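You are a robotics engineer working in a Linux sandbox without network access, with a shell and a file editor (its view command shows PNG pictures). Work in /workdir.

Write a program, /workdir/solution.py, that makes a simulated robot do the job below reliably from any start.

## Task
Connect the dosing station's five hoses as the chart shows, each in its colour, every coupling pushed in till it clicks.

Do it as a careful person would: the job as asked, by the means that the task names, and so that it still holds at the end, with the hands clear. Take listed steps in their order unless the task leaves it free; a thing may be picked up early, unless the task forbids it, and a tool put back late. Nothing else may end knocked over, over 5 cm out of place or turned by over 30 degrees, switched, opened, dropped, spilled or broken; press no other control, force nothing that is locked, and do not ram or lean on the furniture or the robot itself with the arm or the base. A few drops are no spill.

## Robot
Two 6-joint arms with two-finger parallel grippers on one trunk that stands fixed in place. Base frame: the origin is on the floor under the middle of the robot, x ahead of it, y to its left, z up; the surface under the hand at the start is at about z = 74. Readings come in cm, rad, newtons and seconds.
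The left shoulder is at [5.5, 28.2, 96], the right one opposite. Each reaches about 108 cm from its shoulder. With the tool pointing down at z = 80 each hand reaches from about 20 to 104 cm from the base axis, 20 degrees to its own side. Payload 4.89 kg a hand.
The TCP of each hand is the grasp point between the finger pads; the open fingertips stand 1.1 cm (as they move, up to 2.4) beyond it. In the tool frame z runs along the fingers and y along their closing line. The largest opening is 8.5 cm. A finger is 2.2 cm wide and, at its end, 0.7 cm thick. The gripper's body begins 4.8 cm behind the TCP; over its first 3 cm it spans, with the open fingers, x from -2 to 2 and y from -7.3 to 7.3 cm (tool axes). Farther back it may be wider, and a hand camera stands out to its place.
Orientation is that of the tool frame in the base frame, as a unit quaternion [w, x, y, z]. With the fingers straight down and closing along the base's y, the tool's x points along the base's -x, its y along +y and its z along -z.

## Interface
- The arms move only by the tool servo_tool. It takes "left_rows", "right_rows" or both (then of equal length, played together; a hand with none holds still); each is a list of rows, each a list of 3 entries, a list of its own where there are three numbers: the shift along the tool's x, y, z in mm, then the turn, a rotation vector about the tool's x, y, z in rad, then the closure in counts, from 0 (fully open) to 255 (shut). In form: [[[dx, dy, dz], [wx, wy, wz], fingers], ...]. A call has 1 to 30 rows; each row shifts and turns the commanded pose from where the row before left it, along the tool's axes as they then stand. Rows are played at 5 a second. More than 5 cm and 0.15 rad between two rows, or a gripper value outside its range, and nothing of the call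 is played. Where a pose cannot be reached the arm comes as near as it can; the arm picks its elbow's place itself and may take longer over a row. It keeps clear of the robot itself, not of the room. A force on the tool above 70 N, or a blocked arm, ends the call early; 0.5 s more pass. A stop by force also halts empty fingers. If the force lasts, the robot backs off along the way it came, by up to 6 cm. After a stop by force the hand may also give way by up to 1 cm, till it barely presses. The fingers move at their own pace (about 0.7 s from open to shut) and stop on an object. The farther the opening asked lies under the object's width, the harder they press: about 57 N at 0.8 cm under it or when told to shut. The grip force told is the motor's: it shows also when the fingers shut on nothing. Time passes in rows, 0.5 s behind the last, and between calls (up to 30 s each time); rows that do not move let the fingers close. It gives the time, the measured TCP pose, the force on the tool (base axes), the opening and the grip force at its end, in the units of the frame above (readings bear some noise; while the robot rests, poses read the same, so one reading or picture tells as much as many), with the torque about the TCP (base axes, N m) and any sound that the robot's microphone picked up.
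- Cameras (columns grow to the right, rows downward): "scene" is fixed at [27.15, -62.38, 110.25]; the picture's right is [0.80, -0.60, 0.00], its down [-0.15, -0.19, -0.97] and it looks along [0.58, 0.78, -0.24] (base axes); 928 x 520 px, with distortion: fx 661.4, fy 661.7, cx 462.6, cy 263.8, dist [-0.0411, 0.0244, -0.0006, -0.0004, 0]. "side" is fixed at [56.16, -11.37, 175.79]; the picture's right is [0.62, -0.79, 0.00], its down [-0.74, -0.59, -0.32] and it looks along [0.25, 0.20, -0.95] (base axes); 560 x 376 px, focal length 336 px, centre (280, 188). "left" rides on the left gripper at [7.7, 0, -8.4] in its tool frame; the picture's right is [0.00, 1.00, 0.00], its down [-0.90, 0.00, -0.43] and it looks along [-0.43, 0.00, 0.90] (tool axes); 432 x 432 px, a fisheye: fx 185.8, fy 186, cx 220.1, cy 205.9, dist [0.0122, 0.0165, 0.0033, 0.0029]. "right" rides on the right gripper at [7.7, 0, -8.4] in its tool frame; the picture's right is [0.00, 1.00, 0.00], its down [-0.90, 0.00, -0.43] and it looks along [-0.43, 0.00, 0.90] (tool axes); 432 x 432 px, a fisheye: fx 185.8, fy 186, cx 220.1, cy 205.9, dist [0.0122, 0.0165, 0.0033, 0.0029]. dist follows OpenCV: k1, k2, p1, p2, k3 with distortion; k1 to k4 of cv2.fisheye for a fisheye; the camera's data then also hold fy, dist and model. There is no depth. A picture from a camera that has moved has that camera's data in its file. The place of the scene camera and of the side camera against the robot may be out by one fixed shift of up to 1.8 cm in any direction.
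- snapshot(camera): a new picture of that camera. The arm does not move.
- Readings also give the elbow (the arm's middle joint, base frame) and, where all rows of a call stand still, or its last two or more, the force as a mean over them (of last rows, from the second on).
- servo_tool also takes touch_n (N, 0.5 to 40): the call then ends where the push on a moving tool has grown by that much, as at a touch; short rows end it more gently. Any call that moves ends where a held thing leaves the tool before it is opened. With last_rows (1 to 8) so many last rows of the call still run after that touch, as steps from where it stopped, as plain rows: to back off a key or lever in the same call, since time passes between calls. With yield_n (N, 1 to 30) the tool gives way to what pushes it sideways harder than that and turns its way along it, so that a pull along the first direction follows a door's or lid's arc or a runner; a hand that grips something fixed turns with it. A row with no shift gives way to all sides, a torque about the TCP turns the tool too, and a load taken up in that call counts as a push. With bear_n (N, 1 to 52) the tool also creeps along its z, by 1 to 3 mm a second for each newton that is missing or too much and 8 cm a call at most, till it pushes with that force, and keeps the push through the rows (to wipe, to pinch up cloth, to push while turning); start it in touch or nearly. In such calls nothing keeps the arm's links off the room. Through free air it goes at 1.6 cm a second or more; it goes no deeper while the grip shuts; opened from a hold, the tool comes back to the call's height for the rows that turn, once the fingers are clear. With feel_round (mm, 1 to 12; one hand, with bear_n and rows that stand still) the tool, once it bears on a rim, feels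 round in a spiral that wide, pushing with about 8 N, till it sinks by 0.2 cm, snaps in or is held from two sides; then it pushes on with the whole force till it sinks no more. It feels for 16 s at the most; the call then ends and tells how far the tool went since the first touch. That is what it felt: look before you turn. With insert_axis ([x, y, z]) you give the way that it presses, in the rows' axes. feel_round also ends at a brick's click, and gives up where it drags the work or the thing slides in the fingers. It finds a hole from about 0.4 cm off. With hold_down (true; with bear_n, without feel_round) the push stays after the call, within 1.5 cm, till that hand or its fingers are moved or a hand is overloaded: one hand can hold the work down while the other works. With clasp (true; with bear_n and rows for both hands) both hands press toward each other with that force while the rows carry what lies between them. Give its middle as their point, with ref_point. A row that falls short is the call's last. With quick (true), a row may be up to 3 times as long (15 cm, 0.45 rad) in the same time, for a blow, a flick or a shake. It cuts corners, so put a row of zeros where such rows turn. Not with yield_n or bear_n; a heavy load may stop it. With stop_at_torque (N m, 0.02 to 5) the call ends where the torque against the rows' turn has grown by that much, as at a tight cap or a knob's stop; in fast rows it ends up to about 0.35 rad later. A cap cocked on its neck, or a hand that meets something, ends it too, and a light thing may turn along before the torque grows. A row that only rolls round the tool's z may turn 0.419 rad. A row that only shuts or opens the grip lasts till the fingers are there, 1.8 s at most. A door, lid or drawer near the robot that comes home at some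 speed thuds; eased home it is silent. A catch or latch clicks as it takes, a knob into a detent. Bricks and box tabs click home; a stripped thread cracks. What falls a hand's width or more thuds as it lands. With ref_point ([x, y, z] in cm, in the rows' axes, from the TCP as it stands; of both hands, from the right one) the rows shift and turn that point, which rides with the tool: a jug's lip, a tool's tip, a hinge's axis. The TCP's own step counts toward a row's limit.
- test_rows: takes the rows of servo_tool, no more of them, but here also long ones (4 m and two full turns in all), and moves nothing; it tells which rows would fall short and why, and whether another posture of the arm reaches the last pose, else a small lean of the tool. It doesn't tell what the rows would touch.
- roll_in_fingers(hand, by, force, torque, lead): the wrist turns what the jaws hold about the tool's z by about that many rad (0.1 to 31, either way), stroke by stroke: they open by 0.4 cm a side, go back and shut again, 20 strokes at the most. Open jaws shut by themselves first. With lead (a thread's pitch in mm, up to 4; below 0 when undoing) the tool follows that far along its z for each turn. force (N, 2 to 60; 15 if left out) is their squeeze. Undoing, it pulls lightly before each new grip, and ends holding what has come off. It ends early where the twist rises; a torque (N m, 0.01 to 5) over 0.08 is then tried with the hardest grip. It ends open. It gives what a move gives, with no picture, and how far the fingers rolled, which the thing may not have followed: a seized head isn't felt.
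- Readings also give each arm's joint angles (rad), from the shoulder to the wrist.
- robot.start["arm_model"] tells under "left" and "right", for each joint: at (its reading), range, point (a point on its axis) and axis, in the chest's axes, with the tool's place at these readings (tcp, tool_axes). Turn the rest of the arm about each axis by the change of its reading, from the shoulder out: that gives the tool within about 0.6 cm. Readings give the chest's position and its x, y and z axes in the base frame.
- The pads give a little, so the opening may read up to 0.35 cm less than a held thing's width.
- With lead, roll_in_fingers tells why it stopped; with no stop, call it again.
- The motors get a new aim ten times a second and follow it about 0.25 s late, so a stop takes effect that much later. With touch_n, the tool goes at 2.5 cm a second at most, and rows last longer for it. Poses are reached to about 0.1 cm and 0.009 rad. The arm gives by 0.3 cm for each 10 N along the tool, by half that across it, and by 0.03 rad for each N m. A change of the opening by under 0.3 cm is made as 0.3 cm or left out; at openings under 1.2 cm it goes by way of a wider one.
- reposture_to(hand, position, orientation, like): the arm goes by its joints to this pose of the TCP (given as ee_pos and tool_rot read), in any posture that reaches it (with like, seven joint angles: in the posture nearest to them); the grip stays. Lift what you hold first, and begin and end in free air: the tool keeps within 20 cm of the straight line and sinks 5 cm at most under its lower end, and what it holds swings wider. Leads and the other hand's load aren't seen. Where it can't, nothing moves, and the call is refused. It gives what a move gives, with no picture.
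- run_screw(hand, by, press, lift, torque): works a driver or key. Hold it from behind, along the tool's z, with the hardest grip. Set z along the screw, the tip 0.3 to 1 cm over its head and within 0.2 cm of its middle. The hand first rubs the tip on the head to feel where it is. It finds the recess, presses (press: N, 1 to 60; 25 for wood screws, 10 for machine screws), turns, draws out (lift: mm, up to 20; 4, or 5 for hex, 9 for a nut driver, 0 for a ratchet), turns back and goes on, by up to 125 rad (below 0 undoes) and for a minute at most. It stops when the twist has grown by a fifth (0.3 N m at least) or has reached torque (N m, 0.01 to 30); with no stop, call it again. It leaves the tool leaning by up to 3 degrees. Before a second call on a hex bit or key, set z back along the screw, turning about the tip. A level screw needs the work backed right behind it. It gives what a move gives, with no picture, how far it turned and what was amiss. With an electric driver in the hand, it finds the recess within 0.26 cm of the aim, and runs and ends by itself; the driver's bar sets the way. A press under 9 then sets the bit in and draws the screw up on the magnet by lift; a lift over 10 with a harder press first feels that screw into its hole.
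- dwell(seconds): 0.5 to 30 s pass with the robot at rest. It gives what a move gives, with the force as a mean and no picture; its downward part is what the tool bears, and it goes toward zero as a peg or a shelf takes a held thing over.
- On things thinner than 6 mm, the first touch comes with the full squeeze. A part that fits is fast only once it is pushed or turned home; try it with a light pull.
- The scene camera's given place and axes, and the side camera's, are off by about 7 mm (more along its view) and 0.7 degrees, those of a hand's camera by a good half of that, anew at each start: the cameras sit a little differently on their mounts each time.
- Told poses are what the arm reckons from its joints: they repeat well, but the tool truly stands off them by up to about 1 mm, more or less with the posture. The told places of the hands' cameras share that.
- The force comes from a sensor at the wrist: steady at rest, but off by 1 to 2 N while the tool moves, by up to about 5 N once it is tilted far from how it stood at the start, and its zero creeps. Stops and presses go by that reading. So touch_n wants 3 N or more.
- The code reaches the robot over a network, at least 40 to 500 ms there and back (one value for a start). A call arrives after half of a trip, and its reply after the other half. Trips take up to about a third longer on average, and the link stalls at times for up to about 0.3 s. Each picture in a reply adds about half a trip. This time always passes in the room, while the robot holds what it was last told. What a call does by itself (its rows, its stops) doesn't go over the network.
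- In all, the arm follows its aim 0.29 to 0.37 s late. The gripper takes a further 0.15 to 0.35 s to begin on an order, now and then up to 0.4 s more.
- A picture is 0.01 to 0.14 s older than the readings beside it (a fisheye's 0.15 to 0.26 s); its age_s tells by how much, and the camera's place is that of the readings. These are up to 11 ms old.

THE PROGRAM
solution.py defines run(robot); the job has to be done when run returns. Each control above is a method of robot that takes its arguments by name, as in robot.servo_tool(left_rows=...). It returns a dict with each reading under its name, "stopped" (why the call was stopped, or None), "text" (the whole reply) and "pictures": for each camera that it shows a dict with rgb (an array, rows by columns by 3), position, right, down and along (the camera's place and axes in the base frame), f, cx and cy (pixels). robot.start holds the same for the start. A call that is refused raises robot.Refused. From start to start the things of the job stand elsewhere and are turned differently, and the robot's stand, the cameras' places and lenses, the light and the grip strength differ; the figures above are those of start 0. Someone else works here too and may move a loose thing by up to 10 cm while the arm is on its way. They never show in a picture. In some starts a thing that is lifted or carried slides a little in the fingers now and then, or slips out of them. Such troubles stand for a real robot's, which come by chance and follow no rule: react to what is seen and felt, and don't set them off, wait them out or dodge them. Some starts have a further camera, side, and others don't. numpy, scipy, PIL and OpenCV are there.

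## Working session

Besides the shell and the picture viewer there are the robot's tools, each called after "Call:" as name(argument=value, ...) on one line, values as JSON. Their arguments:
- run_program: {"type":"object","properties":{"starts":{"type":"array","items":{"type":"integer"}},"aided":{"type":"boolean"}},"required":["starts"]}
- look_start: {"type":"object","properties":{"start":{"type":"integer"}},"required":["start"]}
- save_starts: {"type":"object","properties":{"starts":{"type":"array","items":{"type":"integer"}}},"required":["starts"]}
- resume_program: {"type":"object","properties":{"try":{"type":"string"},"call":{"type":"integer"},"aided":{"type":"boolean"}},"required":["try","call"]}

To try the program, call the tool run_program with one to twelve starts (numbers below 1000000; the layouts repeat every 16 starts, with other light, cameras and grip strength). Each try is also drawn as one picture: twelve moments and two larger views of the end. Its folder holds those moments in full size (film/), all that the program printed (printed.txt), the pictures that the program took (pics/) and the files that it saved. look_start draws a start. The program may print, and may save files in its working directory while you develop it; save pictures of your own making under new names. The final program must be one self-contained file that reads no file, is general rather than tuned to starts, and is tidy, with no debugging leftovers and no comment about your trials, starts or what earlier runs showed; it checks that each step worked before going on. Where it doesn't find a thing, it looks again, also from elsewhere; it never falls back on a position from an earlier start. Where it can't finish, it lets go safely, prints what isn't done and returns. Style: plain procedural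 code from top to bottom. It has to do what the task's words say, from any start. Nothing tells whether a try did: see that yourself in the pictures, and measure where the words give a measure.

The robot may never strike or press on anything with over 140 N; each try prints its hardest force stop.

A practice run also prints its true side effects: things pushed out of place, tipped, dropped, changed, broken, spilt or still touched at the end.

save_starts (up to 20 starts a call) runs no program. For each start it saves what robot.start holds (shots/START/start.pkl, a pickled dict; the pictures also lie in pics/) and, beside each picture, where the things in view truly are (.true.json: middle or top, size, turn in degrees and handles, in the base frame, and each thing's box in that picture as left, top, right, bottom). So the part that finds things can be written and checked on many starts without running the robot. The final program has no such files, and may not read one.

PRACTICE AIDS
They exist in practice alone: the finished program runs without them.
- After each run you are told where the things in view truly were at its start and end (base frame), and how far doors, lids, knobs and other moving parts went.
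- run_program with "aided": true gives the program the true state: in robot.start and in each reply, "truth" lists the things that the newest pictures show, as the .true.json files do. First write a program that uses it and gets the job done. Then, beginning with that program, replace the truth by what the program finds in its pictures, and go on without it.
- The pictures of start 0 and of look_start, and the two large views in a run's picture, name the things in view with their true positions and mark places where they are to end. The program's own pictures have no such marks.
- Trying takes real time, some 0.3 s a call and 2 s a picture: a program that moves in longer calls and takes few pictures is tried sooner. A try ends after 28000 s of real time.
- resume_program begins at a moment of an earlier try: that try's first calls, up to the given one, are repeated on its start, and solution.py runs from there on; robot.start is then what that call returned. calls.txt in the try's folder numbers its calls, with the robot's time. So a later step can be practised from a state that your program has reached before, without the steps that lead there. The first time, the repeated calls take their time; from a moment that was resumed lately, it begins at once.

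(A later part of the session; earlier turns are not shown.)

Call:
run_program(starts=[32,36,39,40,41,42,44,46])

```text
start 32: the program ran to its end; ended at 1973 s after 1233 calls; force stops 0; side effects: none; picture: runs/013_start32/film.png
truly, at the start (base frame, cm): blue hose middle [68.9, 25.6, 74.4]; blue coupling middle [77.4, 35.6, 74.9], turned -61.0 degrees; blue coupling middle [81.8, 27.7, 74.9], turned -61.0 degrees; pink hose middle [69.5, 12.1, 74.4]; pink coupling middle [78.1, 22.0, 74.9], turned -60.0 degrees; pink coupling middle [82.5, 14.3, 74.9], turned -61.0 degrees; blue hose middle [77.9, 7.9, 75.0]; blue coupling middle [85.9, -1.6, 74.9], turned -160.0 degrees; blue coupling middle [80.8, -4.6, 74.9], turned -149.0 degrees; pink hose middle [68.3, -11.8, 74.7]; pink coupling middle [80.2, -8.4, 74.9], turned -95.0 degrees; pink coupling middle [80.7, -13.3, 75.6], turned -78.0 degrees; green hose middle [73.6, -15.1, 74.4]; green coupling middle [86.4, -18.2, 74.9], turned -125.0 degrees; green coupling middle [80.6, -26.5, 74.9], turned -128.0 degrees
truly, at the end (base frame, cm): blue hose middle [77.6, 24.8, 76.0]; blue coupling middle [89.0, 35.0, 78.0], turned -89.0 degrees; blue coupling middle [89.0, 14.5, 78.0], turned -91.0 degrees; pink hose middle [77.9, 13.7, 76.5]; pink coupling middle [89.0, 25.0, 78.0], turned -89.0 degrees; pink coupling middle [89.0, 2.5, 78.0], turned -90.0 degrees; blue hose middle [78.6, -3.9, 76.0]; blue coupling middle [89.0, 9.0, 78.0], turned -89.0 degrees; blue coupling middle [89.0, -17.0, 78.0], turned -91.0 degrees; pink hose middle [77.5, -12.8, 76.1]; pink coupling middle [89.0, -3.0, 78.0], turned -89.0 degrees; pink coupling middle [89.0, -22.5, 78.0], turned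 -90.0 degrees; green hose middle [77.5, -21.6, 76.3]; green coupling middle [88.9, -11.5, 78.0], turned -89.0 degrees; green coupling middle [89.0, -31.5, 78.0], turned -90.0 degrees
All five hoses are connected. | real s 3032

start 36: the program ran to its end; ended at 1860 s after 1127 calls; force stops 0; side effects: none; picture: runs/013_start36/film.png
truly, at the start (base frame, cm): blue hose middle [56.8, 23.2, 74.5]; blue coupling middle [69.8, 22.0, 75.4], turned -116.0 degrees; blue coupling middle [65.6, 13.2, 74.9], turned -119.0 degrees; pink hose middle [67.9, 18.4, 74.4]; pink coupling middle [80.8, 16.2, 74.9], turned -120.0 degrees; pink coupling middle [76.3, 8.4, 74.9], turned -120.0 degrees; blue hose middle [66.3, 0.4, 74.4]; blue coupling middle [79.4, 0.9, 74.9], turned -108.0 degrees; blue coupling middle [76.6, -7.7, 74.9], turned -108.0 degrees; pink hose middle [57.7, -20.1, 74.6]; pink coupling middle [68.8, -13.3, 74.9], turned -77.0 degrees; pink coupling middle [70.3, -20.2, 74.9], turned -70.0 degrees; green hose middle [64.8, -29.6, 74.4]; green coupling middle [77.4, -32.8, 74.9], turned -124.0 degrees; green coupling middle [72.5, -40.3, 74.9], turned -125.0 degrees
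truly, at the end (base frame, cm): blue hose middle [72.6, 19.8, 76.0]; blue coupling middle [84.0, 30.0, 78.0], turned -89.0 degrees; blue coupling middle [84.0, 9.5, 78.0], turned -91.0 degrees; pink hose middle [72.9, 8.7, 76.2]; pink coupling middle [84.0, 20.0, 78.0], turned -89.0 degrees; pink coupling middle [84.0, -2.5, 78.0], turned -90.0 degrees; blue hose middle [73.5, -9.0, 76.3]; blue coupling middle [84.0, 4.0, 78.0], turned -89.0 degrees; blue coupling middle [84.0, -22.0, 78.0], turned -90.0 degrees; pink hose middle [72.5, -17.7, 76.1]; pink coupling middle [84.0, -8.0, 78.0], turned -90.0 degrees; pink coupling middle [83.9, -27.5, 78.0], turned -91.0 degrees; green hose middle [72.5, -26.4, 76.3]; green coupling middle [84.0, -16.5, 78.0], turned -90.0 degrees; green coupling middle [84.0, -36.5, 78.0], turned -90.0 degrees
All five hoses are connected. | real s 2822

start 39: the program ran to its end; ended at 1586 s after 818 calls; force stops 0; side effects: none; picture: runs/013_start39/film.png
truly, at the start (base frame, cm): blue hose middle [65.2, 35.8, 74.6]; blue coupling middle [78.0, 35.4, 74.9], turned -114.0 degrees; blue coupling middle [74.9, 26.6, 74.9], turned -114.0 degrees; pink hose middle [73.8, 38.4, 74.4]; pink coupling middle [87.1, 37.7, 74.9], turned -112.0 degrees; pink coupling middle [83.1, 29.5, 74.9], turned -112.0 degrees; blue hose middle [71.2, 12.9, 74.6]; blue coupling middle [82.2, 19.6, 74.9], turned -79.0 degrees; blue coupling middle [84.2, 11.6, 74.9], turned -76.0 degrees; pink hose middle [63.0, 6.9, 74.4]; pink coupling middle [75.5, 10.8, 74.9], turned -92.0 degrees; pink coupling middle [75.1, 1.9, 74.9], turned -93.0 degrees; green hose middle [68.8, -13.1, 74.4]; green coupling middle [81.9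, -14.4, 74.9], turned -115.0 degrees; green coupling middle [78.0, -22.5, 74.9], turned -115.0 degrees
truly, at the end (base frame, cm): blue hose middle [77.6, 34.8, 76.0]; blue coupling middle [89.0, 45.0, 78.0], turned -89.0 degrees; blue coupling middle [89.0, 24.5, 78.0], turned -91.0 degrees; pink hose middle [77.9, 23.7, 76.1]; pink coupling middle [89.0, 35.0, 78.0], turned -89.0 degrees; pink coupling middle [89.0, 12.5, 78.0], turned -91.0 degrees; blue hose middle [78.6, 6.1, 76.2]; blue coupling middle [89.0, 19.0, 78.0], turned -90.0 degrees; blue coupling middle [89.0, -7.0, 78.0], turned -91.0 degrees; pink hose middle [77.5, -2.7, 76.0]; pink coupling middle [89.0, 7.0, 78.0], turned -89.0 degrees; pink coupling middle [89.0, -12.5, 78.0], turned -90.0 degrees; green hose middle [77.5, -11.4, 76.3]; green coupling middle [89.0, -1.5, 78.0], turned -90.0 degrees; green coupling middle [89.0, -21.5, 78.0], turned -90.0 degrees; book middle [38.0, -80.0, 83.5], turned -83.0 degrees
All five hoses are connected. | real s 2255

start 40: the program ran to its end; ended at 1099 s after 667 calls; force stops 0; side effects: none; picture: runs/013_start40/film.png
truly, at the start (base frame, cm): blue hose middle [54.2, 44.8, 74.4]; blue coupling middle [67.1, 46.8, 74.9], turned -101.0 degrees; blue coupling middle [65.4, 37.9, 74.9], turned -101.0 degrees; pink hose middle [54.9, 17.3, 74.7]; pink coupling middle [67.4, 21.9, 74.9], turned -90.0 degrees; pink coupling middle [67.0, 11.9, 74.9], turned -94.0 degrees; blue hose middle [60.9, 17.1, 74.4]; blue coupling middle [70.5, 26.1, 74.9], turned -66.0 degrees; blue coupling middle [74.0, 17.8, 74.9], turned -68.0 degrees; pink hose middle [61.5, 8.7, 74.9]; pink coupling middle [73.0, 12.9, 74.9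], turned -84.0 degrees; pink coupling middle [73.8, 3.9, 74.9], turned -84.0 degrees; green hose middle [49.2, -19.3, 74.4]; green coupling middle [60.2, -12.0, 74.9], turned -77.0 degrees; green coupling middle [62.3, -20.8, 74.9], turned -76.0 degrees
truly, at the end (base frame, cm): blue hose middle [67.6, 34.7, 76.1]; blue coupling middle [79.0, 45.0, 78.0], turned -89.0 degrees; blue coupling middle [79.0, 24.5, 78.0], turned -90.0 degrees; pink hose middle [67.9, 23.8, 76.2]; pink coupling middle [79.0, 35.0, 78.0], turned -89.0 degrees; pink coupling middle [79.0, 12.5, 78.0], turned -91.0 degrees; blue hose middle [68.5, 6.1, 76.2]; blue coupling middle [79.0, 19.0, 78.0], turned -89.0 degrees; blue coupling middle [79.0, -7.0, 78.0], turned -91.0 degrees; pink hose middle [67.9, -1.6, 76.2]; pink coupling middle [79.0, 7.0, 78.0], turned -89.0 degrees; pink coupling middle [79.0, -12.5, 78.0], turned -90.0 degrees; green hose middle [67.5, -11.4, 76.3]; green coupling middle [79.0, -1.5, 78.0], turned -90.0 degrees; green coupling middle [79.0, -21.5, 78.0], turned -91.0 degrees
All five hoses are connected. | real s 1634

start 41: the program ran to its end; ended at 4809 s after 2474 calls; force stops 0; side effects: none; picture: runs/013_start41/film.png
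truly, at the start (base frame, cm): blue hose middle [56.3, 33.2, 74.6]; blue coupling middle [66.6, 41.4, 74.9], turned -71.0 degrees; blue coupling middle [69.4, 32.3, 74.9], turned -73.0 degrees; pink hose middle [62.9, 27.7, 74.4]; pink coupling middle [75.7, 25.0, 74.9], turned -123.0 degrees; pink coupling middle [71.0, 17.2, 74.9], turned -121.0 degrees; blue hose middle [61.8, 9.9, 74.4]; blue coupling middle [74.9, 10.4, 74.9], turned -108.0 degrees; blue coupling middle [72.1, 1.8, 74.9], turned -108.0 degrees; pink hose middle [57.8, -11.7, 74.4]; pink coupling middle [67.6, -2.9, 74.9], turned -68.0 degrees; pink coupling middle [70.9, -11.3, 74.9], turned -68.0 degrees; green hose middle [61.0, -25.7, 74.4]; green coupling middle [72.6, -19.5, 74.9], turned -82.0 degrees; green coupling middle [73.8, -28.4, 74.9], turned -82.0 degrees
truly, at the end (base frame, cm): blue hose middle [67.6, 29.7, 76.1]; blue coupling middle [78.9, 40.0, 78.0], turned -89.0 degrees; blue coupling middle [79.0, 19.5, 78.0], turned -90.0 degrees; pink hose middle [67.9, 18.7, 76.2]; pink coupling middle [79.0, 30.0, 78.0], turned -90.0 degrees; pink coupling middle [79.0, 7.5, 78.0], turned -91.0 degrees; blue hose middle [68.4, 1.1, 76.2]; blue coupling middle [79.0, 14.0, 78.0], turned -89.0 degrees; blue coupling middle [78.9, -12.0, 78.0], turned -91.0 degrees; pink hose middle [67.5, -7.9, 76.1]; pink coupling middle [79.0, 2.0, 78.0], turned -89.0 degrees; pink coupling middle [79.0, -17.5, 78.0], turned -90.0 degrees; green hose middle [67.5, -16.5, 76.3]; green coupling middle [79.0, -6.5, 78.0], turned -89.0 degrees; green coupling middle [79.0, -26.5, 78.0], turned -91.0 degrees
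All five hoses are connected. | real s 6839

start 42: the program ran to its end; ended at 1723 s after 1036 calls; force stops 0; side effects: none; picture: runs/013_start42/film.png
truly, at the start (base frame, cm): blue hose middle [54.1, 41.8, 74.4]; blue coupling middle [66.5, 46.1, 74.9], turned -91.0 degrees; blue coupling middle [66.3, 37.1, 74.9], turned -91.0 degrees; pink hose middle [59.9, 17.9, 74.6]; pink coupling middle [72.3, 21.4, 74.9], turned -94.0 degrees; pink coupling middle [72.2, 14.3, 74.9], turned -87.0 degrees; blue hose middle [60.5, 12.4, 74.7]; blue coupling middle [72.7, 17.3, 74.9], turned -98.0 degrees; blue coupling middle [71.4, 8.5, 74.9], turned -97.0 degrees; pink hose middle [51.5, 6.0, 74.7]; pink coupling middle [64.3, 9.0, 74.9], turned -96.0 degrees; pink coupling middle [63.2, 0.2, 74.9], turned -97.0 degrees; green hose middle [61.2, -15.7, 74.4]; green coupling middle [73.5, -11.0, 74.9], turned -89.0 degrees; green coupling middle [73.6, -20.0, 74.9], turned -89.0 degrees
truly, at the end (base frame, cm): blue hose middle [67.6, 34.8, 76.0]; blue coupling middle [79.0, 45.0, 78.0], turned -89.0 degrees; blue coupling middle [78.9, 24.5, 78.0], turned -91.0 degrees; pink hose middle [67.9, 23.7, 76.3]; pink coupling middle [79.0, 35.0, 78.0], turned -89.0 degrees; pink coupling middle [79.0, 12.5, 78.0], turned -90.0 degrees; blue hose middle [69.7, 4.8, 77.2]; blue coupling middle [79.0, 19.0, 78.0], turned -89.0 degrees; blue coupling middle [78.9, -7.0, 78.0], turned -90.0 degrees; pink hose middle [67.5, -2.8, 76.0]; pink coupling middle [79.0, 7.0, 78.0], turned -89.0 degrees; pink coupling middle [79.0, -12.5, 78.0], turned -90.0 degrees; green hose middle [67.5, -11.5, 76.3]; green coupling middle [78.9, -1.5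, 78.0], turned -89.0 degrees; green coupling middle [79.0, -21.5, 78.0], turned -90.0 degrees
All five hoses are connected. | real s 2549

start 44: the program ran to its end; ended at 4098 s after 2536 calls; force stops 1, the hardest at 70 N; side effects: none; picture: runs/013_start44/film.png
truly, at the start (base frame, cm): blue hose middle [61.4, 21.1, 74.4]; blue coupling middle [74.3, 23.6, 74.9], turned -99.0 degrees; blue coupling middle [72.9, 14.7, 74.9], turned -99.0 degrees; pink hose middle [74.3, 19.2, 75.2]; pink coupling middle [87.4, 17.1, 74.9], turned -123.0 degrees; pink coupling middle [82.4, 9.6, 74.9], turned -123.0 degrees; blue hose middle [68.4, 1.7, 74.4]; blue coupling middle [81.3, 3.5, 74.9], turned -101.0 degrees; blue coupling middle [79.8, -4.2, 74.9], turned -97.0 degrees; pink hose middle [62.0, -14.5, 74.4]; pink coupling middle [71.3, -5.6, 74.9], turned -67.0 degrees; pink coupling middle [75.1, -13.3, 74.9], turned -65.0 degrees; green hose middle [64.4, -29.1, 74.4]; green coupling middle [77.1, -25.8, 74.9], turned -96.0 degrees; green coupling middle [76.2, -34.7, 74.9], turned -96.0 degrees
truly, at the end (base frame, cm): blue hose middle [77.6, 19.6, 76.1]; blue coupling middle [89.0, 30.0, 78.0], turned -89.0 degrees; blue coupling middle [89.0, 9.5, 78.0], turned -90.0 degrees; pink hose middle [77.9, 8.3, 76.4]; pink coupling middle [89.0, 20.0, 78.0], turned -89.0 degrees; pink coupling middle [89.0, -2.5, 78.0], turned -91.0 degrees; blue hose middle [78.3, -9.0, 77.0]; blue coupling middle [88.9, 4.0, 78.0], turned -89.0 degrees; blue coupling middle [89.0, -22.0, 78.0], turned -91.0 degrees; pink hose middle [77.5, -17.6, 76.0]; pink coupling middle [89.0, -8.0, 78.0], turned -89.0 degrees; pink coupling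 middle [89.0, -27.5, 78.0], turned -91.0 degrees; green hose middle [77.5, -26.2, 76.3]; green coupling middle [89.0, -16.5, 78.0], turned -90.0 degrees; green coupling middle [89.0, -36.5, 78.0], turned -91.0 degrees
All five hoses are connected. | real s 6122

start 46: the program ran to its end; ended at 3352 s after 1996 calls; force stops 0; side effects: none; picture: runs/013_start46/film.png
truly, at the start (base frame, cm): blue hose middle [71.6, 21.5, 74.4]; blue coupling middle [81.3, 30.3, 74.9], turned -68.0 degrees; blue coupling middle [84.7, 22.0, 74.9], turned -68.0 degrees; pink hose middle [64.5, -4.1, 74.8]; pink coupling middle [76.2, 2.1, 74.9], turned -79.0 degrees; pink coupling middle [77.0, -5.5, 74.9], turned -76.0 degrees; blue hose middle [65.3, -5.2, 74.6]; blue coupling middle [78.6, -3.0, 74.9], turned -103.0 degrees; blue coupling middle [75.4, -14.9, 74.9], turned -113.0 degrees; pink hose middle [66.5, -17.7, 74.4]; pink coupling middle [79.2, -17.8, 74.9], turned -112.0 degrees; pink coupling middle [77.1, -25.5, 74.9], turned -107.0 degrees; green hose middle [73.2, -25.2, 74.6]; green coupling middle [86.0, -24.0, 74.9], turned -106.0 degrees; green coupling middle [84.2, -32.8, 74.9], turned -105.0 degrees
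truly, at the end (base frame, cm): blue hose middle [77.6, 14.8, 76.1]; blue coupling middle [89.0, 25.0, 78.0], turned -90.0 degrees; blue coupling middle [89.0, 4.5, 78.0], turned -91.0 degrees; pink hose middle [78.0, 3.8, 76.9]; pink coupling middle [89.0, -7.5, 78.0], turned 90.0 degrees; pink coupling middle [89.0, 15.0, 78.0], turned 91.0 degrees; blue hose middle [78.6, -14.0, 76.3]; blue coupling middle [89.0, -27.0, 78.0], turned 89.0 degrees; blue coupling middle [89.0, -1.1, 78.0], turned 91.0 degrees; pink hose middle [52.5, -27.8, 74.6]; pink coupling middle [64.4, -32.1, 75.1], turned 87.0 degrees; pink coupling middle [64.4, -28.9, 75.0], turned 65.0 degrees; green hose middle [77.4, -31.5, 76.6]; green coupling middle [89.0, -21.5, 78.0], turned -90.0 degrees; green coupling middle [89.0, -41.5, 78.0], turned -91.0 degrees
Not connected: B OUT, MANIFOLD 3 | real s 4857
```

```bash
cd /workdir && python3 summ.py 'runs/013*'
```

```text
013_32 35:L5|56:L6|78:L3|97:L1|117:b0+27|155:b2 ~65|222:b2+35|276:p1+40|329:p4 ~65|398:p4 ~65|465:p4 ~64|533:p4 ~65|601:p4 ~62|667:b3+57|728:b7+39|780:p5+23|817:p8+60|876:g6+18|914:g9+53|972:FREE-p|994:p4 ~65|1061:FREE-p|1083:p4 ~65|1151:FREE-p|1174:p4+53
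013_36 35:L0|54:L1|75:L5|94:L3|114:L6|134:b0+53|191:b2 ~63|258:b2+35|311:p1 ~63|377:L1|398:p1 ~62|465:L1|486:p1 ~64|555:L1|576:L3|596:p1 ~62|662:L1|683:p1+48|740:p4 s(-0.23,-0.5)+50|798:b3+22|835:b7+47|889:p5+27|927:p8+18|963:g6 ~63|1030:L6|1052:g6+26|1090:g9+19
013_39 35:L6|56:L5|78:L3|98:L1|119:b0+27|156:b2+18|193:p1+25|230:p4+26|267:b3 ~62|332:L3|353:b3 ~66|421:L3|442:b3 ~62|509:L3|530:b3+58|588:b7+26|625:p5+40|678:p8+26|717:g6+62|779:g9+23
013_40 35:L6|55:L5|77:L1|97:L3|118:b0+57|178:b2 ~64|244:b2+62|305:p1+47|362:p4+17|399:b3+40|454:b7+25|492:p5+22|529:p8+27|569:g6+59|629:g9+19
013_41 35:L6|55:L5|76:L3|96:L1|116:L0|137:b0+21|175:b2 ~64|243:b2 ~65|311:b2 ~63|379:b2 ~34 ~64|448:b2+58|507:p1|560:L1|581:p1 ~64|649:L1|670:p1+59|730:p4+27|768:b3 ~66|837:L3|858:b3 ~66|926:L3|947:b3+43|1000:b7+22|1037:p5+38|1090:p8 ~63|1159:p8 ~63|1226:p8 ~62|1292:p8 ~62|1358:p8 ~63|1427:g6+44|1483:g9+58|1543:p8 ~64|1610:p8 ~63|1678:p8 ~62|1744:p8 ~64|1813:p8 ~62|1881:p8|1933:p8 ~62|2001:p8 ~66|2070:p8 ~63|2139:p8 ~66|2207:p8 ~64|2275:p8 ~63|2341:p8 ~66|2411:p8+62
013_42 35:L6|55:L5|76:L1|96:L3|117:b0+34|170:b2+22|207:p1+58|267:p4+53|327:b3 ~65|395:L3|415:b3|467:L3|487:b3|541:L3|562:b3 ~64|631:L3|652:b3 ~64|722:L3|743:p5+24|781:p8+23|818:g6+17|854:g9+19|891:b3+62|952:FREE-b|975:FREE-b|997:b7+24
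013_44 39:L6|ghost|60:L5|ghost|81:L1|101:L3|ghost|120:L1|140:b0+26|178:b2 ~62|244:b2 ~64|309:b2 ~62|375:b2 ~64|440:b2 s(0.22,1.5) ~63|507:p1+58|566:p4 s(0.25,2.0)+22|604:b3+22|640:b7 s(0.22,-0.5) ~64|706:b7 ~64|771:b7 ~63|837:b7 ~64|905:b7 ~64|970:p5|1023:L5|1044:p5 ~66|1111:L5|1131:p5 ~64|1198:L5|1218:p5 s(0.22,0.0) ~64|1286:L5|1306:L6|1327:p5+57|1384:p8 ~66|1452:p8+54|1510:g6+48|1566:g9+26|1605:b2 ~64|1671:b2 ~64|1739:b2 ~65|1807:b2 ~64|1875:b2 ~63|1941:b7 ~64|2006:FREE-b|2028:b7+55|2085:b2 ~63|2151:b2 ~62|2219:b2 ~62|2284:b2 ~64|2350:b2 ~64|2417:b2 ~62|2483:b2+62
013_46 38:L6|58:L5|79:L3|100:L1|121:L1|141:L3|161:L5|182:b0+32|233:FREE-b|256:b2+23|293:p1 ~62|360:L1|381:p1+53|438:p4 ~63|505:p4 ~63|570:p4|623:p4 s(0.25,3.5) ~65|692:p4 ~63|759:b3 s(0.37,3.5)+48|817:b7 miss-0.09+23|865:p5 ~65|933:L5|953:p5 miss-0.11 ~62|1029:L5|1049:p5|1103:L5|1123:p5 ~63|1190:L5|1211:p5 miss-0.16 miss-0.06 miss0.02|1289:L5|1310:L6|1331:g6+18|ghost|1369:g9 s(-0.2,-6.5)+23|1407:FREE-p|ghost|1430:FREE-p|1452:FREE-p|1475:p4+50|1531:p5 ~64|1599:L5|1619:p5|1673:L5|1693:L5|1713:p5 ~66|1782:L5|1803:p5 miss-0.16 miss-0.04 miss0.09 ~62|1896:L5|1917:p5 ~64|1984:L5
```

```bash
cd /workdir && ls && wc -l src/*.py
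```

```text
b1.py
build.py
core.py
dev_tail.py
dv.py
ed.py
exp.py
exp1.py
exp2.py
exp_head.py
geo.py
inhand.py
m_left.npy
m_right.npy
maps.py
mkres.py
mont.py
pics
pushes.py
pushes2.py
runs
scene.py
shots
solution.py
src
src_v1
start0
summ.py
t1.py
t2.py
t3.py
t4.py
t5.py
tr.sh
v
   44 src/10_head.py
  105 src/20_motion.py
   57 src/30_camera.py
  131 src/40_station.py
   44 src/45_chart.py
  176 src/50_table.py
   96 src/60_close.py
  176 src/70_plan.py
  378 src/80_act.py
 1207 total
```

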